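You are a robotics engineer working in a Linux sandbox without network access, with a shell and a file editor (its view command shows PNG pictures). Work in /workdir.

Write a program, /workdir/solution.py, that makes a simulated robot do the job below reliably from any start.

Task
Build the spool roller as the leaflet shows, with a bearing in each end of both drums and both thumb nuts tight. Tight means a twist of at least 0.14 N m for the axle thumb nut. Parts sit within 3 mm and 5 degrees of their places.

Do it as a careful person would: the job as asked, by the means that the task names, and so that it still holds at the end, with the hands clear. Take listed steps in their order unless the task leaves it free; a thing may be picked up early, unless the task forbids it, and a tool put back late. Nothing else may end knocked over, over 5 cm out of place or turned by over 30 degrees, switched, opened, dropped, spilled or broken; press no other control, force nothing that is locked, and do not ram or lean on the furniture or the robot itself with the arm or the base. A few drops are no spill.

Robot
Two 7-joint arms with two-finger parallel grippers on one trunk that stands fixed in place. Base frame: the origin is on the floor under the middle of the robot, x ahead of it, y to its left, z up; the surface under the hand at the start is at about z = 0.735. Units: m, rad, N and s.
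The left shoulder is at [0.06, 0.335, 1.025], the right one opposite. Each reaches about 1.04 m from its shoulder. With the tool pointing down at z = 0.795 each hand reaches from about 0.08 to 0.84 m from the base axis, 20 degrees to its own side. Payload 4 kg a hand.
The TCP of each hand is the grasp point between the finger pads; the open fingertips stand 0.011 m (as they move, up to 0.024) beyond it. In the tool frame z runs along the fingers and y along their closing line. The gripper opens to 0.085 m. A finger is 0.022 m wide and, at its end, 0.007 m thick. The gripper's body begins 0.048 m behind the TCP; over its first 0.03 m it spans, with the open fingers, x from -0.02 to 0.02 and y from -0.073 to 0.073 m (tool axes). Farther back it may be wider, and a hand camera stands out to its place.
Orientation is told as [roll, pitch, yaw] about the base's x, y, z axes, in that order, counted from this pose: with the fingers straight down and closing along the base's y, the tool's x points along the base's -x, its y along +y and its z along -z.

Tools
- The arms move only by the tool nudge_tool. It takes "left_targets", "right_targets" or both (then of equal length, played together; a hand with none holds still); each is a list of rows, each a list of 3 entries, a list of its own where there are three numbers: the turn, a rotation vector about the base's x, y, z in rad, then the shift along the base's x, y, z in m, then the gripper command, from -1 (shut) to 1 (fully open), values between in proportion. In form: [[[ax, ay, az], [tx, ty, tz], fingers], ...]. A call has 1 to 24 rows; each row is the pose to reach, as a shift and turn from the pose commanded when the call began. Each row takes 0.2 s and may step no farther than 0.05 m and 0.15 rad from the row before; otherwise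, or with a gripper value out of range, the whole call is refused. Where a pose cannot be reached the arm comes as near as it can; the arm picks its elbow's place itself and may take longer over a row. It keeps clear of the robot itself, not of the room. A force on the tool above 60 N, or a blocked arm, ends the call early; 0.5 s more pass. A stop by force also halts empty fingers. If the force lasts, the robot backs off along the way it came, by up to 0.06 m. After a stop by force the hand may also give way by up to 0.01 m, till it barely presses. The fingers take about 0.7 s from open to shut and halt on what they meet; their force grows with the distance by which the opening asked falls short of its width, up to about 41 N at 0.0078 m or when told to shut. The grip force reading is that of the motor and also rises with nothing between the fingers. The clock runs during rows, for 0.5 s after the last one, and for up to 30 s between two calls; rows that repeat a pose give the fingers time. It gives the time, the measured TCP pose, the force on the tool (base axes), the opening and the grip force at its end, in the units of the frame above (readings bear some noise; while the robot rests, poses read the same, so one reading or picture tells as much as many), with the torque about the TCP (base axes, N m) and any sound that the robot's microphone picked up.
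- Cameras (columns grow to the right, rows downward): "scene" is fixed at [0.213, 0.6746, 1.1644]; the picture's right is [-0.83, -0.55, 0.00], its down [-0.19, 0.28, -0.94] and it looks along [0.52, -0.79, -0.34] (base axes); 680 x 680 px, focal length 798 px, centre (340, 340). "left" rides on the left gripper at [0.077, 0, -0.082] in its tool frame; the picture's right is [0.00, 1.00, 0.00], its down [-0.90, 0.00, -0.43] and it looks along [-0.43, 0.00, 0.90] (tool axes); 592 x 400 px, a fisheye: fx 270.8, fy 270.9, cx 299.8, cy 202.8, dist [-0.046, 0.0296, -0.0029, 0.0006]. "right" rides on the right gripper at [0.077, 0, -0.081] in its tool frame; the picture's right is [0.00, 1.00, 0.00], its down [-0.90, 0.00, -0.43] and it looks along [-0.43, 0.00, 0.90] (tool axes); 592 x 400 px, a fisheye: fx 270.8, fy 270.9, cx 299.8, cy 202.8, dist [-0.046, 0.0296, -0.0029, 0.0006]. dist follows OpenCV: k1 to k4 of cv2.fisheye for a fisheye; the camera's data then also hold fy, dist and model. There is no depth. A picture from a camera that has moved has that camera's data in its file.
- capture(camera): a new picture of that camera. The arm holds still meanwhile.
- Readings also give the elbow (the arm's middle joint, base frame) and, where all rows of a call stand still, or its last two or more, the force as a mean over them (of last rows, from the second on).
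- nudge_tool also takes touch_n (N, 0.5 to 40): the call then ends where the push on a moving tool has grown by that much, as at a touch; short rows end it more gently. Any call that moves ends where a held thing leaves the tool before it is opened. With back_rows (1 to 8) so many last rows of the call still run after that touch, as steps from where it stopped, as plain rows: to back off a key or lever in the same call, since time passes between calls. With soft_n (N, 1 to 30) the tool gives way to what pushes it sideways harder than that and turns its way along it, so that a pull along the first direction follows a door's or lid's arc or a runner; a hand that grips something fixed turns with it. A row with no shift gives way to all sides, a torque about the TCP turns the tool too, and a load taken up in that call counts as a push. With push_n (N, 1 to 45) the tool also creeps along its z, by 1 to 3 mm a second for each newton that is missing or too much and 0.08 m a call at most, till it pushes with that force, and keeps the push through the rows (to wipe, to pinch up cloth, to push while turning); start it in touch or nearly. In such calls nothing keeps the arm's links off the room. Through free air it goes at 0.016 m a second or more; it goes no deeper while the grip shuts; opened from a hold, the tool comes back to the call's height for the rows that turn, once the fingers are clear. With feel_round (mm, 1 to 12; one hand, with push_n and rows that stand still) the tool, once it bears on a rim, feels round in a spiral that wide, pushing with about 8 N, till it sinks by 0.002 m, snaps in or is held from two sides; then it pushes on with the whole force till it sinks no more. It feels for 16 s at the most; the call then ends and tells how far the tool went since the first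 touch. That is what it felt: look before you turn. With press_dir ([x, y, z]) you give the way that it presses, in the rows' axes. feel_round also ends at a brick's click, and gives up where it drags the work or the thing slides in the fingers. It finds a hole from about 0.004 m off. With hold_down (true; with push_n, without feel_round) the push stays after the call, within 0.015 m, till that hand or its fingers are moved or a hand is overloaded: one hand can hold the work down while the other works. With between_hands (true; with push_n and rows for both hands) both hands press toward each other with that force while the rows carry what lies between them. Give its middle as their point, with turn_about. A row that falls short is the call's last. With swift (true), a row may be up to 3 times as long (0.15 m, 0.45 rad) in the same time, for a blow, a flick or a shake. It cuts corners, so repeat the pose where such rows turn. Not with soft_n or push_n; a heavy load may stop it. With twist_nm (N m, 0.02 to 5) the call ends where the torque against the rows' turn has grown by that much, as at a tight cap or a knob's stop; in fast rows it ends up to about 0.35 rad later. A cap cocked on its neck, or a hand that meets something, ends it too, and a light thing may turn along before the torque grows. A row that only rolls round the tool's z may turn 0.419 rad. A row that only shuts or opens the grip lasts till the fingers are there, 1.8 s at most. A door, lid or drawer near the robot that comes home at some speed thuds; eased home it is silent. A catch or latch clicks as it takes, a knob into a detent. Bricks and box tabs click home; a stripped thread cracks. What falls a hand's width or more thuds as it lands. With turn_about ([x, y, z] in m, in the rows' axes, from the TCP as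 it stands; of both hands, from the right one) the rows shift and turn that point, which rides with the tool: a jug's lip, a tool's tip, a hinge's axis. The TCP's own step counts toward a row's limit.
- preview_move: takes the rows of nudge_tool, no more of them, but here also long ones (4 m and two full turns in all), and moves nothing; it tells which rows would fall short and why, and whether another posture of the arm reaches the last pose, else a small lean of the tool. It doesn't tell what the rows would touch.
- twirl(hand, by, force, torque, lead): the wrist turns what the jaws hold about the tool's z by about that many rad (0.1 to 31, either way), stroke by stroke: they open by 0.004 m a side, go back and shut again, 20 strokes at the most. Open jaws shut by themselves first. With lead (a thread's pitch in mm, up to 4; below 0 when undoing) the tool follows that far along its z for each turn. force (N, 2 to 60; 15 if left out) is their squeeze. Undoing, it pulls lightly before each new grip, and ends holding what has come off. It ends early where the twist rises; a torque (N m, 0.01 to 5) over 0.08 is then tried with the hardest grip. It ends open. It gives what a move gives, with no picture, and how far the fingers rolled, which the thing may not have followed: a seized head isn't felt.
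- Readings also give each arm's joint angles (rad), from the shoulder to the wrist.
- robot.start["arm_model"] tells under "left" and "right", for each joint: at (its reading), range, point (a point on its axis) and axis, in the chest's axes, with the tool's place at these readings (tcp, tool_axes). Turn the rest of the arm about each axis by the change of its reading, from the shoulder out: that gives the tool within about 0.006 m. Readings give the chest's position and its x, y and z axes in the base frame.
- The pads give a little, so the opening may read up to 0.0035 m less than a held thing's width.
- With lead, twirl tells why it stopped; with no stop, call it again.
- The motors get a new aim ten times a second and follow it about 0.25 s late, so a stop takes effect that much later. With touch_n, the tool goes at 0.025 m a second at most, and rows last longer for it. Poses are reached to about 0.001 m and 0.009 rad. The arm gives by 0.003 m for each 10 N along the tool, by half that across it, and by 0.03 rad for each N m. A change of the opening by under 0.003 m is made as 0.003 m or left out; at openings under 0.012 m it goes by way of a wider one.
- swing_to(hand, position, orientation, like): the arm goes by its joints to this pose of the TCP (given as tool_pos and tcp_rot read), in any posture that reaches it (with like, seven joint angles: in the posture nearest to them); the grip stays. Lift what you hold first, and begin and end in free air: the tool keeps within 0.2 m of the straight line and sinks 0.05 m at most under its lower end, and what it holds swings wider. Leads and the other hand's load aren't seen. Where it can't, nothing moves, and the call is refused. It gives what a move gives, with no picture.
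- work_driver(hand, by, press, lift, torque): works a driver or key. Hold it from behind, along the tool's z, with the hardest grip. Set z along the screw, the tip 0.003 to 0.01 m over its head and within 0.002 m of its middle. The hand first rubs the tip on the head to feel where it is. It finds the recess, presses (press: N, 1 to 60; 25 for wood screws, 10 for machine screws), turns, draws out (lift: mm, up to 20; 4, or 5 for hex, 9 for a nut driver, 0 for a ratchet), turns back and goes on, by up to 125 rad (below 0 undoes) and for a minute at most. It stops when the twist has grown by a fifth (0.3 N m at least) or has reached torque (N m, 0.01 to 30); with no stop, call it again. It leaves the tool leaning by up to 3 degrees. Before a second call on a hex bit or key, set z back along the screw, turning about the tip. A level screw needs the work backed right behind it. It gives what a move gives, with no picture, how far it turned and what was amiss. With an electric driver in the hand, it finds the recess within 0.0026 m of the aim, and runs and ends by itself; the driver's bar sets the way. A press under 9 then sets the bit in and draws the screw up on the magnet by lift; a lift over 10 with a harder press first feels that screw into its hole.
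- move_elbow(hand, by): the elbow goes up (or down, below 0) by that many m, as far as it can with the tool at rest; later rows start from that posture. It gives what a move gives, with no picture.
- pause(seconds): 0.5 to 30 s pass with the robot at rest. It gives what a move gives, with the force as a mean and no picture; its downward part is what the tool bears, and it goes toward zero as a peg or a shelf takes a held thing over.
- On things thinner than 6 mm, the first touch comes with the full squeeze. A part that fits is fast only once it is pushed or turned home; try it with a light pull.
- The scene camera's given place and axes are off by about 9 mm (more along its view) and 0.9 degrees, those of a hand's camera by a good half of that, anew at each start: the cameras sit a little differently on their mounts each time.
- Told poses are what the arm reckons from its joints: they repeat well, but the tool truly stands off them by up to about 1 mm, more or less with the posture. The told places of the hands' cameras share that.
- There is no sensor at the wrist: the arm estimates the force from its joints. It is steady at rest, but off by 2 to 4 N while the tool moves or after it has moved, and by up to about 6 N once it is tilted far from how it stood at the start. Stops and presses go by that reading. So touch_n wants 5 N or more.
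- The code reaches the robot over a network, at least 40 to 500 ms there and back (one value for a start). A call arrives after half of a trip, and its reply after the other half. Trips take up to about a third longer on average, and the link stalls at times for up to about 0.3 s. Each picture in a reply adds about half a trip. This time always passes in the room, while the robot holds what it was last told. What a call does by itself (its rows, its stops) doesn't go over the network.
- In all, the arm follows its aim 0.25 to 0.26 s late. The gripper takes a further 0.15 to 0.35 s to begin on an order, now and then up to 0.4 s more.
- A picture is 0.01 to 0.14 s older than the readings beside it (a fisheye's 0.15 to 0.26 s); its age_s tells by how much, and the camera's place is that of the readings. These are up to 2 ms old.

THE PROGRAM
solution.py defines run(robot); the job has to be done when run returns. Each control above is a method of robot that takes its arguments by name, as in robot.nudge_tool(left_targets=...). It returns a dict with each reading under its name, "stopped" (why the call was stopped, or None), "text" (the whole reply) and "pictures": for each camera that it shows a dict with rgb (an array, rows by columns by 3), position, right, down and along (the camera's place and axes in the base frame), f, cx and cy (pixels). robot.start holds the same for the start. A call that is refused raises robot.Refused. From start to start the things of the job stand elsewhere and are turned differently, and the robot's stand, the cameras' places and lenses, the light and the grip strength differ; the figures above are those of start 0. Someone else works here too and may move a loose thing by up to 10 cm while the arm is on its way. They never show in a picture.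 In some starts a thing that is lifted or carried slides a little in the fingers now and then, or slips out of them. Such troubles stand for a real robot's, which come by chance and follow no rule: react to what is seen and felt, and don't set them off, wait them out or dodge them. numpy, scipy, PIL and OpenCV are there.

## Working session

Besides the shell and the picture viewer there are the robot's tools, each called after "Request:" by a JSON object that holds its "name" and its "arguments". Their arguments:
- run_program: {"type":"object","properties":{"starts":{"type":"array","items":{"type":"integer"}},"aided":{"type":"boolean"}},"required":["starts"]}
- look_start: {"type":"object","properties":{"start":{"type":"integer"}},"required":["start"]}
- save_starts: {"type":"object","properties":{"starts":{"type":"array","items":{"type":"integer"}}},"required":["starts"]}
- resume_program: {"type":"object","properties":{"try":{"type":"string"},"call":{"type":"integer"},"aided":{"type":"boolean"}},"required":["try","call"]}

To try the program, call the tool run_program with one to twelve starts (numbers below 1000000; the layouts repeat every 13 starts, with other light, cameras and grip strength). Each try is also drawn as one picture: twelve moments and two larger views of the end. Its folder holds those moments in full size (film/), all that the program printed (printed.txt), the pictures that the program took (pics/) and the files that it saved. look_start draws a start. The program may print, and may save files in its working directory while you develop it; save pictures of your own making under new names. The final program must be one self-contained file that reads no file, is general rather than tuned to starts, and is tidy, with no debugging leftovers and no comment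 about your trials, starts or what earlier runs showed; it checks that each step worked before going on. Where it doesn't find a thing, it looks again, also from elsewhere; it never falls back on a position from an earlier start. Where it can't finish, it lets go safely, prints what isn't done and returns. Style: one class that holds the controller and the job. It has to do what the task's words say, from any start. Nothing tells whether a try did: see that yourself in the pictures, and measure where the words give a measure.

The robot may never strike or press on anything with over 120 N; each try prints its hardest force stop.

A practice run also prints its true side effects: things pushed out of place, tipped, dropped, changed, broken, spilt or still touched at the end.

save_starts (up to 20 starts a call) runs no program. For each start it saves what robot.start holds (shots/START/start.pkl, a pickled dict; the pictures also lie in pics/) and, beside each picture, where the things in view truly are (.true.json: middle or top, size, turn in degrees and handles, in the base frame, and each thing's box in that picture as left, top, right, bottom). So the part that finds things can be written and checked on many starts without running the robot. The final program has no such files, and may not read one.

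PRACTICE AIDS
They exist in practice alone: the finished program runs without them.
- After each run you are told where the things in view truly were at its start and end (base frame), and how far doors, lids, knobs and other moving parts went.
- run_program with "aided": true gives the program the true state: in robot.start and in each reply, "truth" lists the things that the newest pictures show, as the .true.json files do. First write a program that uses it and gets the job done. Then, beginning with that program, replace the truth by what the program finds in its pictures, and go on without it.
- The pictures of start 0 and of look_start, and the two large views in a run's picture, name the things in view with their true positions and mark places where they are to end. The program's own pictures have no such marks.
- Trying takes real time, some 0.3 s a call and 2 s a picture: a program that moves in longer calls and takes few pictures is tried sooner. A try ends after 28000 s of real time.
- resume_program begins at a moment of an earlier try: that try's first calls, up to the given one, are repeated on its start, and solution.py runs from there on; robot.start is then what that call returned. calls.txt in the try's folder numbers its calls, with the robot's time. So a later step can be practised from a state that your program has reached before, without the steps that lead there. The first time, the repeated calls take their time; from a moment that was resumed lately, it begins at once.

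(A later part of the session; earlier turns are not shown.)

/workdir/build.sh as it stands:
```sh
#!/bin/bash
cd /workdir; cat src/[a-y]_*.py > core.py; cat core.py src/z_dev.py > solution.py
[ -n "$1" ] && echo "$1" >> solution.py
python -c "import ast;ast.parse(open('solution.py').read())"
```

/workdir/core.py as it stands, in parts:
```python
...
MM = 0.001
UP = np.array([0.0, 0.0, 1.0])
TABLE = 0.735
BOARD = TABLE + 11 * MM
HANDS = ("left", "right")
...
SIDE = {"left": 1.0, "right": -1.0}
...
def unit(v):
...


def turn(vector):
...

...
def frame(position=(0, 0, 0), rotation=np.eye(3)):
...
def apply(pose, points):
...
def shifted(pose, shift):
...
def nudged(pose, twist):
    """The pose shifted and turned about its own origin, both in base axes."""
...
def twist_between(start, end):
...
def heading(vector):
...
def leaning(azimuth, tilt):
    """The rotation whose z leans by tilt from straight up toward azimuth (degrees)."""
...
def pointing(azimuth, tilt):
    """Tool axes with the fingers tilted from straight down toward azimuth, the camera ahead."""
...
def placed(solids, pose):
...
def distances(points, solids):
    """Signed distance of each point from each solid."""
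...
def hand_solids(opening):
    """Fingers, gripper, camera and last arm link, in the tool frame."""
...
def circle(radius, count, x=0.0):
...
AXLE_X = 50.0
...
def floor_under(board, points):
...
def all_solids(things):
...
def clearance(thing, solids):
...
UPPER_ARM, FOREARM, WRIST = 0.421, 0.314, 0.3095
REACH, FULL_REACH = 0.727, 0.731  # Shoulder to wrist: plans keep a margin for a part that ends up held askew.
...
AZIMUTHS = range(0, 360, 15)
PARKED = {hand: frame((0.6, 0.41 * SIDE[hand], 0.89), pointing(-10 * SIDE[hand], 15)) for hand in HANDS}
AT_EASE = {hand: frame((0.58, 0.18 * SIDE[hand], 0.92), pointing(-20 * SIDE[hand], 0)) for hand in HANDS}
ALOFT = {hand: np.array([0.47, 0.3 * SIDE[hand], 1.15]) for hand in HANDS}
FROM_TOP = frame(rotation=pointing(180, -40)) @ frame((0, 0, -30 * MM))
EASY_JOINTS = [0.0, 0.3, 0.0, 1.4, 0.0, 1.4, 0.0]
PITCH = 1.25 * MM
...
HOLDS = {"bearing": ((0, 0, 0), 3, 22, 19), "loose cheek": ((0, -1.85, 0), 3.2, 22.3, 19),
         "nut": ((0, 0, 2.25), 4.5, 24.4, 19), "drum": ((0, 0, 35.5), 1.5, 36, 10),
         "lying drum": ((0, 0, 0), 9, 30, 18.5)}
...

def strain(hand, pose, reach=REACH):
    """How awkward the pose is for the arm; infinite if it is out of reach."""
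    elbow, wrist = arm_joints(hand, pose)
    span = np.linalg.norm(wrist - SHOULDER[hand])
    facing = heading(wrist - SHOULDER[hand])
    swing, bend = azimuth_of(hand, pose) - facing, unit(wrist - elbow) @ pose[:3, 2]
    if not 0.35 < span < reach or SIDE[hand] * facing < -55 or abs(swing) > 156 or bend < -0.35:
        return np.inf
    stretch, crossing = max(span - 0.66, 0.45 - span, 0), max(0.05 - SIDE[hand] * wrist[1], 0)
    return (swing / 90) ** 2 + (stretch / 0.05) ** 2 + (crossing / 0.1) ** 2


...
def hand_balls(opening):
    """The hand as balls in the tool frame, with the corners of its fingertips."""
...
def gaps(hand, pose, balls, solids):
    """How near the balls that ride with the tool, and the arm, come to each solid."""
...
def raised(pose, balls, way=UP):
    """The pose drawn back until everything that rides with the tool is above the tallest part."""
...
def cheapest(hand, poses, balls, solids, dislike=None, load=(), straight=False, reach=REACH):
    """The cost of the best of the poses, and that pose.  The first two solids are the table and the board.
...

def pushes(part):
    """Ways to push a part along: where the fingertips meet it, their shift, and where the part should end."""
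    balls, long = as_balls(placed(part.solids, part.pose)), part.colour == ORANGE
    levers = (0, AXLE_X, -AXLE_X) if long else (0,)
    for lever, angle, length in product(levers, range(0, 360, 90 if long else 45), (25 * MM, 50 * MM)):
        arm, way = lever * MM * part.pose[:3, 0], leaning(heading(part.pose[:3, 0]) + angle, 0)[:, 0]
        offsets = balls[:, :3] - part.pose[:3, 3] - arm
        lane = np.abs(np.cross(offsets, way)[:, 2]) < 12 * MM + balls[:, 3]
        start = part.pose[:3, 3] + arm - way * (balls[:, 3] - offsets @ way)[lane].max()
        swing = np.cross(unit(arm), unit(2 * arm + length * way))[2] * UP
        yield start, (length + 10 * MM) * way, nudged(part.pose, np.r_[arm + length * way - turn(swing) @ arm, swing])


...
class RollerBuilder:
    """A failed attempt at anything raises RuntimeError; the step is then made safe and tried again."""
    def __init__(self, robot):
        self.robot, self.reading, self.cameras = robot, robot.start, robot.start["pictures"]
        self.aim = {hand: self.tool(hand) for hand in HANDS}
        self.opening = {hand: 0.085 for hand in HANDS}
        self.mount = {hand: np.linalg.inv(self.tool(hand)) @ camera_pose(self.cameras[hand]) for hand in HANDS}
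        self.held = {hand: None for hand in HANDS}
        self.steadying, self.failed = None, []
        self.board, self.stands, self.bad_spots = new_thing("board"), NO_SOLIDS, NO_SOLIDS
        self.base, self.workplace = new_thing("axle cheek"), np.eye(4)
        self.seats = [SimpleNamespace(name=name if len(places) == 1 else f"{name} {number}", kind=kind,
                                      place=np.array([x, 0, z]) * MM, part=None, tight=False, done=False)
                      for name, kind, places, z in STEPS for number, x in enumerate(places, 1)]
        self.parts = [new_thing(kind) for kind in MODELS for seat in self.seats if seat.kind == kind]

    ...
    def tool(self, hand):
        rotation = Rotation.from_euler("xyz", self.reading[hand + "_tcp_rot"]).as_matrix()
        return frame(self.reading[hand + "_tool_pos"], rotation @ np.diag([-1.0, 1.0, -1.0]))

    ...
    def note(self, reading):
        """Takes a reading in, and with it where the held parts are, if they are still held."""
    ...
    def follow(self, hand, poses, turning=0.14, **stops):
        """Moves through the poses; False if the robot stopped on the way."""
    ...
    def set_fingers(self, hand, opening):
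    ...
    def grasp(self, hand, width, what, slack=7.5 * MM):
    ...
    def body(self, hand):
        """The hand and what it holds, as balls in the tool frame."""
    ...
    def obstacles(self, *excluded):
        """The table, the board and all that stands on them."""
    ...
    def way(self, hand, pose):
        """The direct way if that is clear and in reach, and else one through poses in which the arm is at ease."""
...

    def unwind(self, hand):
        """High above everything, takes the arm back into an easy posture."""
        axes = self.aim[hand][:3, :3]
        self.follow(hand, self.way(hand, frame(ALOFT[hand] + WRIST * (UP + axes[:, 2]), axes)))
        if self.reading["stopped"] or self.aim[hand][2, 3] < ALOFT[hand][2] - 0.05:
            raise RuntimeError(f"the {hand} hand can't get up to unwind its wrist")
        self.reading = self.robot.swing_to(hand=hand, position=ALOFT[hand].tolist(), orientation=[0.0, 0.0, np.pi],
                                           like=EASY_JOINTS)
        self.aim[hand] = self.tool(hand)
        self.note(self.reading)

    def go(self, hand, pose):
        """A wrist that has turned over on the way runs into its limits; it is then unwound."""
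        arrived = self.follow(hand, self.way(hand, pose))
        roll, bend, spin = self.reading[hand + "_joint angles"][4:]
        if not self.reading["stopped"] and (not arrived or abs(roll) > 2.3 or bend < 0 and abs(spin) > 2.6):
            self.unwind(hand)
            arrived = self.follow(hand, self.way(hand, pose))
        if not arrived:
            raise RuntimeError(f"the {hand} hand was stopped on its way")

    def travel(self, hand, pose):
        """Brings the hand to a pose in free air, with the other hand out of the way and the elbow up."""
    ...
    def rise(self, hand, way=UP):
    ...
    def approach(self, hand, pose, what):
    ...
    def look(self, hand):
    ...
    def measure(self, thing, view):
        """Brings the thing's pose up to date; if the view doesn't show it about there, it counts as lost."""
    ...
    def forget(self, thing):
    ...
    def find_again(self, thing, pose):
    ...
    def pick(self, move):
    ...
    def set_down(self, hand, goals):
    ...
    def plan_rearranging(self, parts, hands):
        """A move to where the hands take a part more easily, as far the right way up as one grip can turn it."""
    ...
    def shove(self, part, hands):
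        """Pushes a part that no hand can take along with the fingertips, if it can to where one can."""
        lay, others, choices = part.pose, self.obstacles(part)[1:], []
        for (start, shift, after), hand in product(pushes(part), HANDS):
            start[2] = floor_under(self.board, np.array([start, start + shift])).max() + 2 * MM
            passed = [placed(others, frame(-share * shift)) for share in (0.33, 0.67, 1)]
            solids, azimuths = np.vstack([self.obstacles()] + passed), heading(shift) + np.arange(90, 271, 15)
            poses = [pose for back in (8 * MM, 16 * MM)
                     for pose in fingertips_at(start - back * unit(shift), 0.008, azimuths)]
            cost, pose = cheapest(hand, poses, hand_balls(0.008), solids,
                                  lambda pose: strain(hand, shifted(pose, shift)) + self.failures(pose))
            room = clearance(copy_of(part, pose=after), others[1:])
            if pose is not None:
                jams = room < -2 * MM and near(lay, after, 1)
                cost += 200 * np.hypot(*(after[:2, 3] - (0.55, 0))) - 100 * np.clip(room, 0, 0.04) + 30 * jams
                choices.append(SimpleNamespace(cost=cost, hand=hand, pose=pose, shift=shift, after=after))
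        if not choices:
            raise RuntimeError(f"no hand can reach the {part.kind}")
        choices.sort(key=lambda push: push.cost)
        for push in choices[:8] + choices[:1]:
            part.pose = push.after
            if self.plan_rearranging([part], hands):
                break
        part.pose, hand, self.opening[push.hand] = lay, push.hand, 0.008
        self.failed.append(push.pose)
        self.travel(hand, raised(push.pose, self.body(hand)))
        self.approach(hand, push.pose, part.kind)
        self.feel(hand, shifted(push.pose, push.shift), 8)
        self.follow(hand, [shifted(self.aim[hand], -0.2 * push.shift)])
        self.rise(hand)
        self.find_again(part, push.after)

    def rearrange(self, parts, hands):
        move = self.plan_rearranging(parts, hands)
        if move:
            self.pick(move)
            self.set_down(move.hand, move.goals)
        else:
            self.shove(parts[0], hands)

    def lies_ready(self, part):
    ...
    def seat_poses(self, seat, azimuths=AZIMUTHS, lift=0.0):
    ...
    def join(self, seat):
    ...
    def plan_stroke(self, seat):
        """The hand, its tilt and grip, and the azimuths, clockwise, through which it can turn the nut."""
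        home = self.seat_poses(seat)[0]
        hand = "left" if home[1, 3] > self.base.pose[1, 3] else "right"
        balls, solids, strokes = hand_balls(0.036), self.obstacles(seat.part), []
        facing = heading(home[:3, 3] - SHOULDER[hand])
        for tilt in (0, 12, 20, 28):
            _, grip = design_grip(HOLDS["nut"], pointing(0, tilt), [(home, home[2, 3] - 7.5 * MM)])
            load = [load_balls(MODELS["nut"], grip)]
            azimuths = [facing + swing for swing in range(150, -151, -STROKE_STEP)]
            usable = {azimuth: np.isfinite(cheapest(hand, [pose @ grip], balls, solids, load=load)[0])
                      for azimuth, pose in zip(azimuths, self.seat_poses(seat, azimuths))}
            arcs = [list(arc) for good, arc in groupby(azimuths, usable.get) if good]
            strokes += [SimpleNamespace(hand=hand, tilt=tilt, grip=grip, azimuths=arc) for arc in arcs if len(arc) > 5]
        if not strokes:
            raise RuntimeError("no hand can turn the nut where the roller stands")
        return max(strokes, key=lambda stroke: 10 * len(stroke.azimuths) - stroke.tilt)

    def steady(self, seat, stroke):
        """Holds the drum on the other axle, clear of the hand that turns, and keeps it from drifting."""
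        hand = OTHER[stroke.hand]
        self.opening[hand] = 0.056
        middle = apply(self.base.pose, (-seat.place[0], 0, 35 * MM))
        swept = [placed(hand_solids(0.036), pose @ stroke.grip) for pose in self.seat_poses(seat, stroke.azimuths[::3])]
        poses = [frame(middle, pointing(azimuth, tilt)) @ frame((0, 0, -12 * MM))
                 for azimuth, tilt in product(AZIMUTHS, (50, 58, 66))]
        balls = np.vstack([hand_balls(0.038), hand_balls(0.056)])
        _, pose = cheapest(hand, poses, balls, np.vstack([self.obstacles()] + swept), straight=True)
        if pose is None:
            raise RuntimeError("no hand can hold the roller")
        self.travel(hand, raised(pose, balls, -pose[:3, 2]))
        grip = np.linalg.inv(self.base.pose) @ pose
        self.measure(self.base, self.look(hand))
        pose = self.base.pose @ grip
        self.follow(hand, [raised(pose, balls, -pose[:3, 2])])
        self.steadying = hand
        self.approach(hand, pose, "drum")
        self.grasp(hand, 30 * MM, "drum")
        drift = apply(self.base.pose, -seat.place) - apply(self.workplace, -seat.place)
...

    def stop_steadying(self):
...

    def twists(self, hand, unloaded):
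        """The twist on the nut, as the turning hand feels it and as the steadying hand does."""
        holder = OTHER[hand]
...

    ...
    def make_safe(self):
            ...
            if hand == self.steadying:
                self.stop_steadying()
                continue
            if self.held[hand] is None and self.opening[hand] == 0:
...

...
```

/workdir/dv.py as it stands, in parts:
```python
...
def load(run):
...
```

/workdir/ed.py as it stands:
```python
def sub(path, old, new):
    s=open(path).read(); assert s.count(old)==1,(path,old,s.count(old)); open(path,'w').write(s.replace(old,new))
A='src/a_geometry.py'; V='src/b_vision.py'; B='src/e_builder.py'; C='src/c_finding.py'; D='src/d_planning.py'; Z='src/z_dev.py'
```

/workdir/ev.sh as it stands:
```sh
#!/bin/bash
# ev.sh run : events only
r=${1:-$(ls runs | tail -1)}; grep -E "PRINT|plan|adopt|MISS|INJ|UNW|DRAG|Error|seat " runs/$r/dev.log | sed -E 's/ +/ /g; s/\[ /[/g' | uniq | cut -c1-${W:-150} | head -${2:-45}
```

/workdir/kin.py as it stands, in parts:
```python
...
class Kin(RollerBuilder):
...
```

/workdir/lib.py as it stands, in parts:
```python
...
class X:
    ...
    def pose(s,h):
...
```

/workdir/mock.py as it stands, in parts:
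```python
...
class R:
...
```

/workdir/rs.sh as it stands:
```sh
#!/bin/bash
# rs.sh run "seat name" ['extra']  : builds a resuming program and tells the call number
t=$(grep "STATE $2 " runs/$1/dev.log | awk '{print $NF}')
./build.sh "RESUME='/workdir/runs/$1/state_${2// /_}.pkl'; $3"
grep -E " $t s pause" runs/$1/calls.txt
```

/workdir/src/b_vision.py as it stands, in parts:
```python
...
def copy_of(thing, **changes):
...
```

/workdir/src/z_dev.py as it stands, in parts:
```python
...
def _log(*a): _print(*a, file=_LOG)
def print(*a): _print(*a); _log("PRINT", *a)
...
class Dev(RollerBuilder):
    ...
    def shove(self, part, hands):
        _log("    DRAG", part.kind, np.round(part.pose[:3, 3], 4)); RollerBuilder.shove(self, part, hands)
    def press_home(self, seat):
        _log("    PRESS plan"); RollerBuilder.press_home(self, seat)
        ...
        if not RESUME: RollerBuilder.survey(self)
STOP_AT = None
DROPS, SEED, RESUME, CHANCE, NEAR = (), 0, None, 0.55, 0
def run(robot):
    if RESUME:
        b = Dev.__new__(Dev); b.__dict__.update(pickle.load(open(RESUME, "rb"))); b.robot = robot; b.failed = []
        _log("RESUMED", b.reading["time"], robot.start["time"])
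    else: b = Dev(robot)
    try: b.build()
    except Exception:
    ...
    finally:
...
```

```bash
cd /workdir; nproc; cat > t45.py <<'EOF'
"""dead zone round the roller: G grip, s shove, - nothing, . collides"""
from kin import *
from multiprocessing import Pool
def state(run, stage):
    b=Kin.__new__(Kin); b.__dict__.update(pickle.load(open(f'runs/{run}/state_{stage.replace(" ","_")}.pkl','rb')))
    b.robot=R(); b.failed=[]; b.steps=[]; b.aim=dict(PARKED); b.opening={h:0.04 for h in HANDS}
    return b,next(s for s in b.seats if not s.done)
def cell(a):
    run,stage,lean,x,y=a
    b,seat=state(run,stage)
    part=[p for p in b.parts if p.kind==seat.kind][0]
    p=apply(b.base.pose,np.r_[x,y,0]*MM); p[2]=BOARD+(part.radius if lean==90 else part.height/2)
    part.pose=frame(p,leaning(heading(b.base.pose[:3,0])+90,lean))
    if clearance(part,b.obstacles(part)[2:])<-0.5*MM:
        part.pose[2,3]+=7*MM
        if clearance(part,b.obstacles(part)[2:])<-0.5*MM: return '.'
    if b.plan_rearranging([part],HANDS): return 'G'
    try: b.shove(part,HANDS); return 's'
    except RuntimeError as e: return '-'
if __name__=='__main__':
    run,stage,lean=sys.argv[1],sys.argv[2],int(sys.argv[3])
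    b,_=state(run,stage); print(b.base.pose[:3,3],heading(b.base.pose[:3,0]), b.base.pose[:3,1])
    xs=range(-90,91,18); ys=(60,45,33,21,0,-25,-37,-50)
    with Pool(4) as P: r=P.map(cell,[(run,stage,lean,x,y) for y in ys for x in xs])
    for i,y in enumerate(ys): print('%4d'%y,''.join(r[i*len(xs):(i+1)*len(xs)]))
EOF
export OMP_NUM_THREADS=1 OPENBLAS_NUM_THREADS=1; time python t45.py 030_start103 "upper bearing 1" 0; for r in runs/030*; do grep -m1 "adopt axle" $r/dev.log | cut -c1-100; done
```

```text
2
[0.6711 0.0217 0.7495] -89.46969370382536 [1.     0.0093 0.    ]
  60 GGGGGGGGGGG
  45 GGGGGGGGGGG
  33 GGGGGsG--GG
  21 GG.-----.GG
   0 G...GGG...G
 -25 GG.GGGGG.GG
 -37 GGGGGGGGGGG
 -50 GGGGGGGGGGG
    adopt axle cheek match 0.92 at [0.67   0.0197 0.7495] lean 0.0 yaw -89.9  TRUE err [ 0.  -0.3 -0
    adopt axle cheek match 0.90 at [ 0.6197 -0.0299  0.7495] lean 0.0 yaw -90.0  TRUE err [-0.3  0.1
    adopt axle cheek match 0.93 at [0.6696 0.0194 0.7495] lean 0.0 yaw -90.0  TRUE err [-0.4 -0.6 -0
    adopt axle cheek match 0.92 at [0.6696 0.0201 0.7495] lean 0.0 yaw -89.9  TRUE err [-0.4  0.1  0
    adopt axle cheek match 0.91 at [0.6708 0.0193 0.7495] lean 0.0 yaw -90.0  TRUE err [ 0.8 -0.7 -0
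    adopt axle cheek match 0.92 at [0.6701 0.0201 0.7495] lean 0.0 yaw -89.9  TRUE err [0.1 0.  0. ]
    adopt axle cheek match 0.91 at [0.6705 0.0198 0.7495] lean 0.0 yaw -90.0  TRUE err [ 0.5 -0.2 -0
    adopt axle cheek match 0.91 at [ 0.7303 -0.0695  0.7495] lean 0.0 yaw 90.1  TRUE err [ 0.3  0.5 
real	4m15.968s
user	6m12.895s
sys	0m47.120s
```

```bash
cd /workdir; cp -r src src_bak4; cat > t46.py <<'EOF'
from ed import *
sub(D, '''def pushes(part):''', '''def dragged(pose, arm, shift):
    """Where a thing comes to lie when its point at that arm from its middle is shifted, and its far end trails."""
    swing = np.cross(unit(arm), unit(2 * arm + shift))[2] * UP
    return nudged(pose, np.r_[arm + shift - turn(swing) @ arm, swing])


def pushes(part):''')
sub(D, '''        swing = np.cross(unit(arm), unit(2 * arm + length * way))[2] * UP
        yield start, (length + 10 * MM) * way, nudged(part.pose, np.r_[arm + length * way - turn(swing) @ arm, swing])
''', '''        yield start, (length + 10 * MM) * way, dragged(part.pose, arm, length * way)
''')
s=open(B).read()
a=s.index('    def steady(self, seat, stroke):'); b=s.index('    def twists(self, hand, unloaded):')
s=s[:a]+'''    def steady(self, seat, stroke):
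        """Holds the drum on the other axle, clear of the hand that turns."""
        swept = [placed(hand_solids(0.036), pose @ stroke.grip) for pose in self.seat_poses(seat, stroke.azimuths[::3])]
        self.hold_roller(-seat.place[0], np.vstack(swept))

'''+s[b:]
open(B,'w').write(s)
sub(B, '''        hand = "left" if home[1, 3] > self.base.pose[1, 3] else "right"
''', '''        hand = self.hand_for(seat.place[0])
''')
sub(B, '''    def rearrange(self, parts, hands):
        move = self.plan_rearranging(parts, hands)
        if move:
            self.pick(move)
            self.set_down(move.hand, move.goals)
        else:
            self.shove(parts[0], hands)
''', '''    def hand_for(self, end):
        return "left" if end * self.base.pose[1, 0] > 0 else "right"

    def hold_roller(self, end, avoided):
        """Holds the drum or bare axle at that end, clear of the solids, and draws it to its spot at the workplace."""
        hand, spot = self.hand_for(end), (end, 0, 35 * MM)
        middle, solids = apply(self.base.pose, spot), np.vstack([self.obstacles(), avoided])
        poses = [frame(middle, pointing(azimuth, tilt)) @ frame((0, 0, -12 * MM))
                 for azimuth, tilt in product(AZIMUTHS, (50, 58, 66))]
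        balls = np.vstack([hand_balls(0.038), hand_balls(0.056)])
        _, pose = cheapest(hand, poses, balls, solids, straight=True)
        if pose is None:
            raise RuntimeError("no hand can hold the roller")
        self.opening[hand] = 0.056
        self.travel(hand, raised(pose, balls, -pose[:3, 2]))
        grip = np.linalg.inv(self.base.pose) @ pose
        self.measure(self.base, self.look(hand))
        pose = self.base.pose @ grip
        self.follow(hand, [raised(pose, balls, -pose[:3, 2])])
        self.steadying = hand
        self.approach(hand, pose, "roller")
        self.grasp(hand, -2 * distances(middle[None], solids).min(), "roller")
        drift = apply(self.base.pose, spot) - apply(self.workplace, spot)
        self.follow(hand, [shifted(pose, -drift)])
        self.base.pose = shifted(self.base.pose, -drift)

    def let_go_of_roller(self):
        hand = self.steadying
        self.set_fingers(hand, 0.056)
        self.rise(hand, -self.aim[hand][:3, 2])
        self.steadying = None

    def plan_sliding(self, part, hands):
        """A free shift of the roller on the board, not away from the robot, after which the part can be taken."""
        def moved(shift):
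            return copy_of(roller, pose=shifted(roller.pose, shift))

        roller, others = copy_of(self.base), self.obstacles(self.base, part)[2:]
        shifts = [shift for length in (45 * MM, 30 * MM) for shift in circle(length, 14)[0] if shift[0] < 1 * MM
                  and min(clearance(moved(share * shift), others) for share in (0.5, 1)) > 3 * MM
                  and floor_under(self.board, apply(moved(shift).pose, roller.edges[:, :3])).min() == BOARD]
        for shift in sorted(shifts, key=lambda shift: -clearance(part, all_solids([moved(shift)])))[:4]:
            self.base.pose = moved(shift).pose
            move, self.base.pose = self.plan_rearranging([part], hands), roller.pose
            if move:
                return shift
        raise RuntimeError(f"no hand can reach the {part.kind}")

    def slide_roller(self, part, hands):
        """Slides the roller, one end after the other, away from a part that lies too close to it to be taken."""
        shift = self.plan_sliding(part, hands)
        self.workplace = shifted(self.base.pose, shift)
        for end in (-AXLE_X * MM, AXLE_X * MM):
            stood, arm = self.base.pose, end * self.base.pose[:3, 0]
            pull = apply(self.workplace, (end, 0, 0)) - stood[:3, 3] - arm
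            self.hold_roller(end, placed(self.obstacles(self.base)[2:], frame(-pull)))
            self.let_go_of_roller()
            self.find_again(self.base, dragged(stood, arm, pull))
        self.forget(part)

    def rearrange(self, parts, hands):
        move = self.plan_rearranging(parts, hands)
        if move:
            self.pick(move)
            self.set_down(move.hand, move.goals)
        elif not self.shove(parts[0], hands):
            self.slide_roller(parts[0], hands)
            raise RuntimeError(f"the roller had to make room for the {parts[0].kind}")
''')
sub(B, '''        if not choices:
            raise RuntimeError(f"no hand can reach the {part.kind}")
''', '''        if not choices:
            return False
''')
sub(B, '''        self.find_again(part, push.after)
''', '''        self.find_again(part, push.after)
        return True
''')
sub(B, '''"""Pushes a part that no hand can take along with the fingertips, if it can to where one can."""''',
 '''"""Pushes a part that no hand can take with the fingertips, best to where one can; False if none gets at it."""''')
sub(B, '''                self.stop_steadying()
''', '''                self.let_go_of_roller()
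''')
sub(Z, '''RollerBuilder.shove(self, part, hands)
''', '''return RollerBuilder.shove(self, part, hands)
    def plan_sliding(self, part, hands):
        s = RollerBuilder.plan_sliding(self, part, hands); _log("    SLIDE plan", s); return s
''')
sub('t45.py', '''    try: b.shove(part,HANDS); return 's'
''', '''    try:
        if b.shove(part,HANDS): return 's'
        b.plan_sliding(part,HANDS); return 'R'
''')
EOF
python t46.py; grep -n stop_steadying src/*.py; awk 'length>120{print FILENAME": "FNR": "length}' src/[a-e]*.py; ./rs.sh 030_start103 "upper bearing 1" 'DROPS=("bearing","loose cheek","nut"); SEED=5; NEAR=0; CHANCE=0.55'; grep -n "STATE" runs/032_start103/dev.log; grep -n -B1 -A1 "upper bearing 2" runs/032_start103/dev.log | head -8 | cut -c1-150
```

```text
137 313.5 s pause
179-PRINT upper bearing 1: in place
180:== upper bearing 2
181-    plan 1.6s to lean 0 bearing left cost 6.65 [0.6468 0.2229 0.7731] az -45 tilt 37 point [-1.  0. 20.]
--
194-   708.5 go        l [0.6798 0.0183 0.886 ] az -45 tilt 37 err [-0.8 -0.7  0.2] 0.002 w 0.0 f 28 F [0.1, -1.8, 0.2] Tz 0.15  
195:PRINT upper bearing 2: the bearing slipped out of the left hand
196-   710.1 set_finge l [0.6798 0.0183 0.886 ] az -45 tilt 37 err [-0.8 -0.7  0.2] 0.002 w 32.0 f 0 F [0.2, -1.7, 0.3] Tz 0.12  
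--
```

Request:
{"name": "resume_program", "arguments": {"try": "030_start103", "call": 137, "aided": true}}

```text
start 103: the program ran to its end; ended at 797 s after 249 calls; force stops 0; side effects: roller cheek is still touched; picture: runs/033_start103/film.png
truly, at the start (base frame, m): drum bearing middle [0.635, 0.155, 0.756], turned -90.0 degrees; roller drum middle [0.814, 0.18, 0.783], turned 11.0 degrees; drum bearing middle [0.655, 0.215, 0.756], turned -90.0 degrees; drum bearing middle [0.635, -0.115, 0.756], turned -90.0 degrees; roller drum middle [0.602, -0.26, 0.783], turned -59.0 degrees; drum bearing middle [0.655, -0.175, 0.756], turned -90.0 degrees; loose cheek middle [0.786, 0.02, 0.758], turned -90.0 degrees; axle thumb nut middle [0.575, 0.184, 0.753], turned -144.0 degrees; axle thumb nut middle [0.596, -0.049, 0.753], turned -39.0 degrees; axle cheek middle [0.666, 0.02, 0.794], turned -90.0 degrees; spool roller kit board middle [0.705, 0.02, 0.746], turned -90.0 degrees
truly, at the end (base frame, m): roller drum middle [0.672, 0.072, 0.791], turned 9.0 degrees; drum bearing middle [0.669, -0.028, 0.825], turned -120.0 degrees; drum bearing middle [0.671, 0.072, 0.825], turned -86.0 degrees; roller drum middle [0.668, -0.028, 0.791], turned -63.0 degrees; loose cheek middle [0.471, 0.279, 1.097], turned 42.0 degrees; axle thumb nut middle [0.575, 0.184, 0.753], turned -144.0 degrees; axle thumb nut middle [0.596, -0.049, 0.753], turned -39.0 degrees
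upper bearing 1: the bearing slipped out of the left hand
upper bearing 1: in place
upper bearing 2: the bearing slipped out of the left hand
upper bearing 2: in place
loose cheek: the loose cheek slipped out of the left hand
loose cheek: the loose cheek slipped out of the right hand
loose cheek: it found no way there; nothing moved
loose cheek: it found no way there; nothing moved
loose cheek: it found no way there; nothing moved
loose cheek: it found no way there; nothing moved
loose cheek: it found no way there; nothing moved
loose cheek: it found no way there; nothing moved
loose cheek: it found no way there; nothing moved
gave up on the loose cheek
it found no way there; nothing moved
it found no way there; nothing moved
it found no way there; nothing moved
Not done: loose cheek, thumb nut 1, thumb nut 2
```

```bash
cd /workdir; W=190 ./ev.sh 033_start103 70 | tail -45; grep -n "UNWIND" runs/033_start103/dev.log | head -3; n=$(grep -n "found no way" runs/033_start103/dev.log | head -1 | cut -d: -f1); sed -n "$((n-22)),$((n+6))p" runs/033_start103/dev.log | sed -E 's/ +/ /g' | cut -c1-200
```

```text
 INJECTED DROP at [0.6246 0.0658 0.8858] az -5 tilt 37 share 0.65
PRINT upper bearing 2: the bearing slipped out of the left hand
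 adopt axle cheek match 0.95 at [0.6699 0.0215 0.7495] lean 0.0 yaw -91.7 TRUE err [-0.1 -0.3 -0. ] tilt 0 yaw -92.0
 seat None bearing match 0.26 at [0.6683 -0.0264 0.8227] lean 0.0 yaw -91.5 moved [-0. 0. -2.8] [0. 0. 0.] TRUE err [42.3 -23.4 73.7] tilt 0 yaw -118.0
 adopt bearing match 0.89 at [0.6261 -0.0025 0.7495] lean 0.0 yaw 0.0 TRUE err [0.1 0.5 0.5] tilt 0 yaw -118.0
 plan 1.2s to lean 0 bearing right cost 6.06 [0.6261 -0.0025 0.7715] az -15 tilt 0 point [0. 0. 22.]
 seat True bearing match 0.88 at [0.6691 -0.0282 0.8265] lean 0.0 yaw -91.7 moved [-0. 0. 0.9] [-0. -0. -0.] TRUE err [0.1 -0.2 1.5] tilt 0 yaw -120.0
PRINT upper bearing 2: in place
 plan 0.2s to lean 0 loose cheek left cost 3.96 [0.7878 0.0325 0.7737] az -90 tilt 45 point [-1.5 0. 20. ]
 INJECTED DROP at [0.7872 0.0327 0.8857] az -90 tilt 45 share 0.00
PRINT loose cheek: the loose cheek slipped out of the left hand
 adopt axle cheek match 0.95 at [0.67 0.0219 0.7495] lean 0.0 yaw -91.6 TRUE err [-0. -0. -0.] tilt 0 yaw -92.0
 seat None loose cheek match 0.05 at [0.6705 0.0215 0.8554] lean 0.0 yaw -91.6 moved [-0. -0. 22.9] [0. 0. 0.] TRUE err [-94.5 -4.4 106.4] tilt 0 yaw -93.0
 adopt loose cheek match 0.89 at [0.7662 0.0268 0.7495] lean 0.0 yaw -92.8 TRUE err [1.2 1. 0.5] tilt 0 yaw -93.0
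 plan 0.3s to lean 0 loose cheek right cost 6.27 [0.7638 0.0156 0.7721] az 87 tilt 45 point [-8. 0. 24.]
PRINT loose cheek: the loose cheek slipped out of the right hand
 adopt axle cheek match 0.95 at [0.6702 0.022 0.7495] lean 0.0 yaw -91.6 TRUE err [0.2 0.1 -0. ] tilt 0 yaw -92.0
 adopt nut match 0.92 at [0.5961 -0.049 0.753 ] lean 0.0 yaw -4.4 TRUE err [0.1 -0. 0. ] tilt 0 yaw -39.0
 adopt nut match 0.91 at [0.5752 0.1837 0.753 ] lean 0.0 yaw -0.7 TRUE err [0.2 -0.3 0. ] tilt 0 yaw -144.0
 seat None loose cheek match 0.02 at [0.6696 0.0227 0.8304] lean 0.0 yaw -91.6 moved [-0. -0. -2.1] [-0. -0. 0.] TRUE err [88.6 3.9 81.4] tilt 180 yaw -117.0
 adopt loose cheek match 0.87 at [0.5741 0.0202 0.7495] lean 0.0 yaw 62.7 TRUE err [0.6 -0.7 0.5] tilt 180 yaw -117.0
 plan 0.4s to lean 0 loose cheek left cost 4.26 [0.5757 0.0193 0.7715] az 63 tilt 0 point [0. 0. 22.]
 UNWIND left [1.18, 1.484, 2.028, 1.536, 1.632, -1.815, -3.06]
PRINT loose cheek: it found no way there; nothing moved
 plan 0.4s to lean 0 loose cheek left cost 5.21 [0.5757 0.0193 0.7715] az -117 tilt -0 point [0. 0. 22.]
 UNWIND left [0.977, 1.349, 1.773, 0.991, 1.653, -1.859, -3.058]
PRINT loose cheek: it found no way there; nothing moved
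 UNWIND left [1.155, 1.332, 2.098, 1.681, 1.901, -2.051, -3.065]
PRINT loose cheek: it found no way there; nothing moved
 UNWIND left [1.08, 1.176, 2.114, 1.618, 2.042, -2.049, -3.061]
PRINT loose cheek: it found no way there; nothing moved
 UNWIND left [1.03, 1.087, 2.108, 1.559, 2.108, -2.049, -3.06]
PRINT loose cheek: it found no way there; nothing moved
 UNWIND left [1.026, 1.082, 2.119, 1.559, 2.115, -2.049, -3.058]
PRINT loose cheek: it found no way there; nothing moved
 UNWIND left [1.011, 1.061, 2.117, 1.541, 2.128, -2.051, -3.058]
PRINT loose cheek: it found no way there; nothing moved
PRINT gave up on the loose cheek
 UNWIND left [1.014, 1.066, 2.124, 1.55, 2.124, -2.049, -3.061]
PRINT it found no way there; nothing moved
 UNWIND left [1.005, 1.061, 2.121, 1.545, 2.122, -2.049, -3.063]
PRINT it found no way there; nothing moved
 UNWIND left [1.007, 1.061, 2.128, 1.548, 2.121, -2.053, -3.058]
PRINT it found no way there; nothing moved
PRINT Not done: loose cheek, thumb nut 1, thumb nut 2
219:    UNWIND left [1.18, 1.484, 2.028, 1.536, 1.632, -1.815, -3.06]
235:    UNWIND left [0.977, 1.349, 1.773, 0.991, 1.653, -1.859, -3.058]
239:    UNWIND left [1.155, 1.332, 2.098, 1.681, 1.901, -2.051, -3.065]
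 look #40 right (watch) elbow [0.3342, -0.3649, 1.343] q [-0.103, 0.724, -0.726, 1.78, -0.126, 0.361, 1.031]
 688.9 go r [ 0.6 -0.409 0.8902] az 10 tilt 15 err [0. 1. 0.2] 0.003 w 40.0 f 0 F [1.3, 0.3, -1.1] Tz -0.07 
 691.6 go l [0.528 0.3572 0.8967] az -75 tilt 37 err [ 0.1 -0.4 0.1] 0.006 w 40.0 f 0 F [-0.3, 0.0, 0.4] Tz 0.12 
 look #41 left (watch) elbow [0.3332, 0.3441, 1.3452] q [-0.026, 0.698, 0.681, 1.754, 2.093, -1.36, -0.658]
 adopt nut match 0.91 at [0.5752 0.1837 0.753 ] lean 0.0 yaw -0.7 TRUE err [ 0.2 -0.3 0. ] tilt 0 yaw -144.0
 696.2 go l [0.5807 0.1785 0.8963] az -60 tilt 37 err [ 0.5 0.6 -0.3] 0.005 w 40.0 f 0 F [0.6, -0.9, -0.1] Tz 0.12 
 look #42 left (watch) elbow [0.291, 0.235, 1.3642] q [0.419, 0.625, 0.656, 1.892, 1.805, -0.984, -1.042]
 700.8 go l [0.5998 0.41 0.8903] az -10 tilt 15 err [-0.2 0. 0.3] 0.004 w 40.0 f 0 F [0.3, -1.6, -0.1] Tz 0.10 
 703.4 go r [ 0.5812 -0.1337 0.8974] az 60 tilt 37 err [0.6 1. 0.8] 0.006 w 40.0 f 0 F [-0.2, -0.2, -0.2] Tz 0.02 
 look #43 right (watch) elbow [0.301, -0.439, 1.3529] q [-0.398, 0.688, -0.726, 1.85, -0.209, 0.333, 1.119]
 roller axle cheek match 0.88 at [0.6697 0.0228 0.7495] lean 0.0 yaw -91.6 TRUE err [-0.3 0.9 0. ] tilt 0 yaw -92.0
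 seat None loose cheek match 0.02 at [0.6696 0.0227 0.8304] lean 0.0 yaw -91.6 moved [-0. -0. -2.1] [-0. -0. 0.] TRUE err [88.6 3.9 81.4] tilt 180 yaw -117.0
 706.8 go r [ 0.582 -0.1688 0.897 ] az 75 tilt 38 err [-0.5 -0. 0.4] 0.011 w 40.0 f 0 F [1.1, 1.7, 0.0] Tz 0.08 
 look #44 right (watch) elbow [0.314, -0.4878, 1.3201] q [-0.532, 0.803, -0.805, 1.693, -0.134, 0.62, 1.375]
 712.0 go r [ 0.6003 -0.4096 0.8897] az 10 tilt 15 err [ 0.3 0.4 -0.3] 0.006 w 40.0 f 0 F [-0.2, 2.1, -1.7] Tz -0.06 
 714.7 go l [0.5255 0.1959 0.897 ] az -75 tilt 37 err [-0.5 -0.9 0.4] 0.009 w 40.0 f 0 F [1.0, -0.9, 0.8] Tz 0.12 
 look #45 left (watch) elbow [0.2891, 0.2621, 1.3711] q [0.314, 0.595, 0.611, 1.918, 1.969, -1.103, -0.845]
 adopt loose cheek match 0.87 at [0.5741 0.0202 0.7495] lean 0.0 yaw 62.7 TRUE err [ 0.6 -0.7 0.5] tilt 180 yaw -117.0
 plan 0.4s to lean 0 loose cheek left cost 4.26 [0.5757 0.0193 0.7715] az 63 tilt 0 point [ 0. 0. 22.]
 721.7 go l [0.5593 0.0774 0.8865] az 18 tilt 12 err [-16.4 58.1 3.8] 0.815 w 40.0 f 0 F [-0.3, 0.1, 1.8] Tz -0.05 
 UNWIND left [1.18, 1.484, 2.028, 1.536, 1.632, -1.815, -3.06]
 725.4 unwind l [0.5324 0.3204 1.1567] az 18 tilt 12 err [-0.5 0.4 -0.4] 0.002 w 40.0 f 0 F [-1.4, 1.0, 0.2] Tz 0.11 
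PRINT loose cheek: it found no way there; nothing moved
 plan 0.4s to lean 0 loose cheek left cost 5.21 [0.5757 0.0193 0.7715] az -117 tilt -0 point [ 0. 0. 22.]
 731.5 go l [0.5756 0.0194 0.8831] az -117 tilt 0 err [-0.1 0.1 0.4] 0.005 w 40.0 f 0 F [-0.8, -0.5, 0.6] Tz 0.07 
 look #46 left (pick) elbow [0.299, 0.119, 1.3] q [0.742, 0.852, 0.433, 1.129, 2.801, -1.232, -1.426]
 measure loose cheek match 0.89 at [0.5735 0.0203 0.7495] lean 0.0 yaw 62.7 moved [-0.6 0.2 0. ] [ 0. -0. -0.1] TRUE err [ 0. -0.5 0.5] tilt 180 yaw -117.0
 737.4 pick l [0.5756 0.0194 0.8832] az -117 tilt -0 err [ 0.5 -0.1 -0.2] 0.006 w 40.0 f 0 F [-0.4, 0.3, -0.5] Tz -0.05 
 741.5 approach l [0.5752 0.0195 0.8066] az -118 tilt -0 err [0.1 0. 0.1] 0.005 w 40.0 f 0 F [-0.4, -1.0, 0.4] Tz 0.17 
```

```bash
cd /workdir; python - <<'EOF'
import pickle, numpy as np
s=pickle.load(open('shots/0/start.pkl','rb'))
import pprint; pprint.pprint(s['arm_model'], width=170, compact=True)
print({k:v for k,v in s.items() if k.startswith('chest')})
EOF
grep -h -A2 UNWIND runs/0[12]*/dev.log runs/03[0-2]*/dev.log | grep -E "UNW|PRINT" | sed -E 's/ +/ /g' | cut -c1-140 | head -40; grep -n -i swing runs/033_start103/calls.txt | head -3; tail -30 runs/033_start103/calls.txt | head -12
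```

```text
{'left': {'at': [-0.02496, 0.26389, -0.56217, 1.53449, 0.1419, 1.38387, 2.59373],
          'axis': [[0.0, 0.0, -1.0], [-0.0249, 0.9997, 0.0], [0.2608, 0.0065, 0.9654], [0.4933, 0.8587, -0.139], [0.8388, -0.5119, -0.1856], [0.5209, 0.8536, 0.0],
                   [0.0002, -0.0001, -1.0]],
          'point': [[0.06, 0.33, -0.1284], [0.0599, 0.3354, 0.0], [0.1146, 0.3431, 0.2031], [0.1663, 0.339, 0.4071], [0.338, 0.2268, 0.3693], [0.4267, 0.1725, 0.3496],
                    [0.4267, 0.1723, 0.1822]],
          'range': [[-3.05433, 3.05433], [-2.19911, 2.19911], [-3.05433, 3.05433], [0.03491, 2.53073], [-3.05433, 3.05433], [-2.04204, 2.04204], [-3.05433, 3.05433]],
          'slides': [False, False, False, False, False, False, False],
          'tcp': [0.4267, 0.1723, 0.0401],
          'tool_axes': [[-1.0, 0.0001, -0.0002], [0.0001, 1.0, -0.0001], [0.0002, -0.0001, -1.0]]},
 'right': {'at': [-0.11292, 0.31852, -0.747, 1.49976, 0.21537, 1.40359, 2.49006],
           'axis': [[0.0, 0.0, 1.0], [0.1127, 0.9936, 0.0], [-0.3112, 0.0353, -0.9497], [-0.5585, 0.8018, 0.2128], [-0.7891, -0.5926, 0.1619], [-0.6002, 0.7998, 0.0019],
                    [-0.0025, -0.0043, 1.0]],
           'point': [[0.06, -0.33, -0.1284], [0.0594, -0.3353, 0.0], [0.1241, -0.3491, 0.1998], [0.186, -0.3514, 0.401], [0.347, -0.2228, 0.3686],
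                     [0.4304, -0.1599, 0.3514], [0.4308, -0.159, 0.184]],
           'range': [[-3.05433, 3.05433], [-2.19911, 2.19911], [-3.05433, 3.05433], [0.03491, 2.53073], [-3.05433, 3.05433], [-2.04204, 2.04204], [-3.05433, 3.05433]],
           'slides': [False, False, False, False, False, False, False],
           'tcp': [0.4311, -0.1584, 0.0419],
           'tool_axes': [[-1.0, 0.0078, -0.0025], [0.0078, 1.0, 0.0043], [0.0025, 0.0043, -1.0]]}}
{'chest position': [0.0001, -0.0, 1.0248], 'chest axes': [[1.0, 0.0, 0.0], [0.0, 1.0, 0.0], [0.0, 0.0, 1.0]]}
 UNWIND right [0.325, 0.529, 0.829, 1.559, 2.536, -1.044, -2.314]
 UNWOUND [ 0.4706 -0.2997 1.1497] az -0 tilt 0 [0.07, 0.234, 0.002, 1.258, -0.002, 1.648, -0.075] None
 UNWIND left [1.669, 0.988, 1.009, 1.731, -3.081, -0.356, 1.861]
 UNWOUND [0.4696 0.3004 1.15 ] az 0 tilt 0 [0.093, 0.232, 0.031, 1.258, -0.007, 1.649, -0.065] None
 UNWIND left [0.164, 0.48, 0.559, 1.545, 2.693, -0.988, -2.447]
 UNWOUND [0.4702 0.3006 1.1495] az 0 tilt 0 [0.017, 0.234, -0.068, 1.258, 0.014, 1.646, -0.086] None
 UNWIND left [-0.644, 1.117, -1.426, 1.848, -1.906, -0.677, 3.026]
 UNWOUND [0.4702 0.3001 1.1501] az 0 tilt 0 [0.035, 0.236, -0.044, 1.255, 0.007, 1.649, -0.08] None
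 UNWIND left [-0.166, 1.21, -1.119, 1.082, -2.782, -1.593, 1.902]
PRINT thumb nut 2: the left hand can't get up to unwind its wrist
 UNWIND left [-0.176, 1.223, -1.157, 1.084, -2.752, -1.602, 1.881]
PRINT thumb nut 2: the left hand can't get up to unwind its wrist
 UNWIND left [-0.169, 1.215, -1.131, 1.084, -2.772, -1.593, 1.895]
PRINT thumb nut 2: the left hand can't get up to unwind its wrist
 UNWIND left [-0.173, 1.215, -1.134, 1.089, -2.772, -1.59, 1.901]
PRINT thumb nut 2: the left hand can't get up to unwind its wrist
 UNWIND left [-0.171, 1.218, -1.14, 1.082, -2.766, -1.597, 1.895]
PRINT thumb nut 2: the left hand can't get up to unwind its wrist
 UNWIND left [-0.173, 1.216, -1.138, 1.084, -2.768, -1.597, 1.897]
PRINT thumb nut 2: the left hand can't get up to unwind its wrist
 UNWIND left [-0.175, 1.215, -1.133, 1.087, -2.773, -1.592, 1.894]
PRINT thumb nut 2: the left hand can't get up to unwind its wrist
 UNWIND left [-0.171, 1.213, -1.138, 1.087, -2.768, -1.593, 1.888]
PRINT thumb nut 2: the left hand can't get up to unwind its wrist
 UNWIND left [-0.169, 1.218, -1.141, 1.079, -2.765, -1.602, 1.894]
PRINT thumb nut 2: the left hand can't get up to unwind its wrist
 UNWIND left [-0.169, 1.216, -1.133, 1.08, -2.773, -1.599, 1.897]
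PRINT thumb nut 2: the left hand can't get up to unwind its wrist
 UNWIND left [-0.175, 1.216, -1.138, 1.084, -2.772, -1.597, 1.892]
PRINT the left hand can't get up to unwind its wrist
 UNWIND left [-0.173, 1.225, -1.15, 1.08, -2.756, -1.602, 1.888]
PRINT the left hand can't get up to unwind its wrist
 UNWIND left [-0.171, 1.218, -1.136, 1.08, -2.77, -1.6, 1.899]
PRINT the left hand can't get up to unwind its wrist
 UNWIND right [0.335, 0.539, 0.85, 1.553, 2.52, -1.058, -2.304]
 UNWOUND [ 0.4701 -0.2994 1.1501] az 0 tilt 0 [0.079, 0.23, 0.01, 1.26, -0.003, 1.646, -0.065] None
 UNWIND right [-0.848, 0.749, -1.201, 1.504, -2.372, -1.121, 2.892]
 UNWOUND [ 0.4701 -0.3002 1.1498] az -0 tilt -0 [0.054, 0.236, -0.016, 1.253, 0.0, 1.653, -0.072] None
 UNWIND right [-0.859, 0.759, -1.22, 1.51, -2.358, -1.122, 2.885]
 UNWOUND [ 0.4704 -0.3001 1.1504] az 0 tilt 0 [0.033, 0.234, -0.052, 1.257, 0.014, 1.648, -0.08] None
347 731.5 s nudge_tool
348 734.3 s move_elbow
349 735.7 s pause
350 736.1 s capture
351 737.4 s nudge_tool
352 741.5 s nudge_tool
353 742.9 s pause
354 743.3 s capture
355 744.6 s nudge_tool
356 746.9 s nudge_tool
357 748.6 s nudge_tool
358 754.9 s nudge_tool
```

```bash
cd /workdir; cat > t47.py <<'EOF'
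from ed import *
s=open(B).read()
a=s.index('    def unwind(self, hand):'); b=s.index('    def go(self, hand, pose):')
s=s[:a]+'''    def unwind(self, hand):
        """High above everything, takes the arm by its joints back into an easy posture, a short swing at a time."""
        axes = self.aim[hand][:3, :3]
        self.follow(hand, self.way(hand, frame(ALOFT[hand] + WRIST * axes[:, 2], axes)))
        chest = frame(self.reading["chest position"], np.transpose(self.reading["chest axes"]))
        postures = np.linspace(self.reading[hand + "_joint angles"], EASY_JOINTS, 6)[1:]
        poses = [chest @ tool_at(self.arm_model[hand], posture) for posture in postures]
        if min(gaps(hand, pose, self.body(hand), self.obstacles()).min() for pose in poses) < 60 * MM:
            raise RuntimeError(f"the {hand} hand can't get up to unwind its wrist")
        for posture, pose in zip(postures, poses):
            angles = Rotation.from_matrix(pose[:3, :3] @ FINGERS_DOWN).as_euler("xyz")
            self.reading = self.robot.swing_to(hand=hand, position=pose[:3, 3].tolist(), orientation=angles.tolist(),
                                               like=posture.tolist())
            self.aim[hand] = self.tool(hand)
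            self.note(self.reading)
            if self.reading["stopped"]:
                raise RuntimeError(f"the {hand} arm was stopped as it unwound")

'''+s[b:]
open(B,'w').write(s)
sub(B,'''rotation @ np.diag([-1.0, 1.0, -1.0]))''','''rotation @ FINGERS_DOWN)''')
sub(B,'''        self.robot, self.reading, self.cameras = robot, robot.start, robot.start["pictures"]
''','''        self.robot, self.reading = robot, robot.start
        self.cameras, self.arm_model = robot.start["pictures"], robot.start["arm_model"]
''')
sub(A,'''TABLE = 0.735
''','''FINGERS_DOWN = np.diag([-1.0, 1.0, -1.0])
TABLE = 0.735
''')
sub(D,'''ALOFT = {hand: np.array([0.47, 0.3 * SIDE[hand], 1.15]) for hand in HANDS}
''','''ALOFT = {hand: np.array([0.47, 0.3 * SIDE[hand], 1.46]) for hand in HANDS}  # Where the wrist is unwound.
''')
sub(D,'''EASY_JOINTS = [0.0, 0.3, 0.0, 1.4, 0.0, 1.4, 0.0]''','''EASY_JOINTS = [0.0, 0.24, 0.0, 1.25, 0.0, 1.65, 0.0]''')
sub(D,'''def strain(hand, pose, reach=REACH):''','''def tool_at(arm, posture):
    """The tool's pose in the chest's frame at these joint angles."""
    pose = np.eye(4)
    for at, point, axis, angle in zip(arm["at"], arm["point"], arm["axis"], posture):
        rotation = turn(np.multiply(axis, angle - at))
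        pose = pose @ frame(point - rotation @ point, rotation)
    return pose @ frame(arm["tcp"], np.transpose(arm["tool_axes"]))


def strain(hand, pose, reach=REACH):''')
sub(Z,'''b.robot = robot; b.failed = []
''','''b.robot = robot; b.failed = []
        b.arm_model = pickle.load(open("/workdir/shots/0/start.pkl", "rb"))["arm_model"]
        HOOK(b)
''')
sub(Z,'''STOP_AT = None
''','''STOP_AT = None
def HOOK(b): pass
''')
EOF
python t47.py; ./build.sh; cat > t48.py <<'EOF'
from mock import *
import re,glob
arm=pickle.load(open('shots/0/start.pkl','rb'))['arm_model']
s=pickle.load(open('runs/030_start103/state_loose_cheek.pkl','rb'))
print([k for k in s['reading'] if 'chest' in k], [k for k in s['reading'] if 'arm' in k])
b=RollerBuilder.__new__(RollerBuilder); b.__dict__.update(s)
chest=frame(b.reading["chest position"], np.transpose(b.reading["chest axes"]))
for h in HANDS: print(twist_between(b.tool(h), chest@tool_at(arm[h], b.reading[h+'_joint angles'])))
for q in ([1.007, 1.061, 2.128, 1.548, 2.121, -2.053, -3.058],[-0.171, 1.218, -1.136, 1.08, -2.77, -1.6, 1.899]):
    for p in np.linspace(q,EASY_JOINTS,6):
        T=chest@tool_at(arm['left'],p); print(T[:3,3], T[:3,2], '%.3f'%gaps('left',T,hand_balls(0.04),b.obstacles()).min())
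EOF
python t48.py; tail -3 runs/033_start103/calls.txt
```

```text
['chest position', 'chest axes'] []
[ 0.      0.0006  0.0003 -0.0004 -0.0003  0.0002]
[ 0.0003 -0.0007  0.0002 -0.0017 -0.0014 -0.0009]
[0.4663 0.2291 1.0597] [ 0.0213 -0.0056 -0.9998] 0.235
[0.7152 0.2887 1.0847] [ 0.6219 -0.0869 -0.7782] 0.235
[0.8475 0.3931 1.2144] [ 0.9538  0.1015 -0.2826] 0.235
[0.8037 0.5463 1.2481] [ 0.799   0.5576 -0.2248] 0.235
[0.6671 0.5289 1.1525] [ 0.4352  0.5415 -0.7193] 0.235
[0.4738 0.3287 1.1492] [ 0.0015  0.0001 -1.    ] 0.235
[0.4894 0.086  0.8869] [-0.5633 -0.3225 -0.7608] 0.101
[0.7616 0.1491 0.8924] [ 0.3695 -0.1334 -0.9196] 0.098
[0.9004 0.1351 1.1182] [ 0.8889 -0.2376 -0.3918] 0.107
[0.8202 0.0425 1.2359] [ 0.7355 -0.6339 -0.2392] 0.235
[0.665  0.097  1.1667] [ 0.393  -0.5883 -0.7067] 0.235
[0.4738 0.3287 1.1492] [ 0.0015  0.0001 -1.    ] 0.235
374 792.6 s nudge_tool
375 794.6 s nudge_tool
376 796.2 s nudge_tool
```

```bash
cd /workdir; cat > hook1.txt <<'EOF'
RESUME='/workdir/runs/030_start103/state_loose_cheek.pkl'; DROPS=("nut","nut"); SEED=6; NEAR=0.04; CHANCE=1
def HOOK(b):
    b.reading = b.robot.start; b.aim = {h: b.tool(h) for h in HANDS}; b.opening = {"left": 0, "right": 0.04}
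    part = [p for p in b.parts if p.kind == "loose cheek"][0]
    lay = frame((0.5735, 0.0203, 0.7495), leaning(62.7, 0)); part.hold = HOLDS["loose cheek"]
    part.grip = np.linalg.inv(lay) @ frame((0.5752, 0.0195, 0.7715), pointing(-117.3, 0)); b.held["left"] = part
    b.note(b.reading); b.unwind("left")
EOF
./build.sh "$(cat hook1.txt)"
```

```text
(no output)
```

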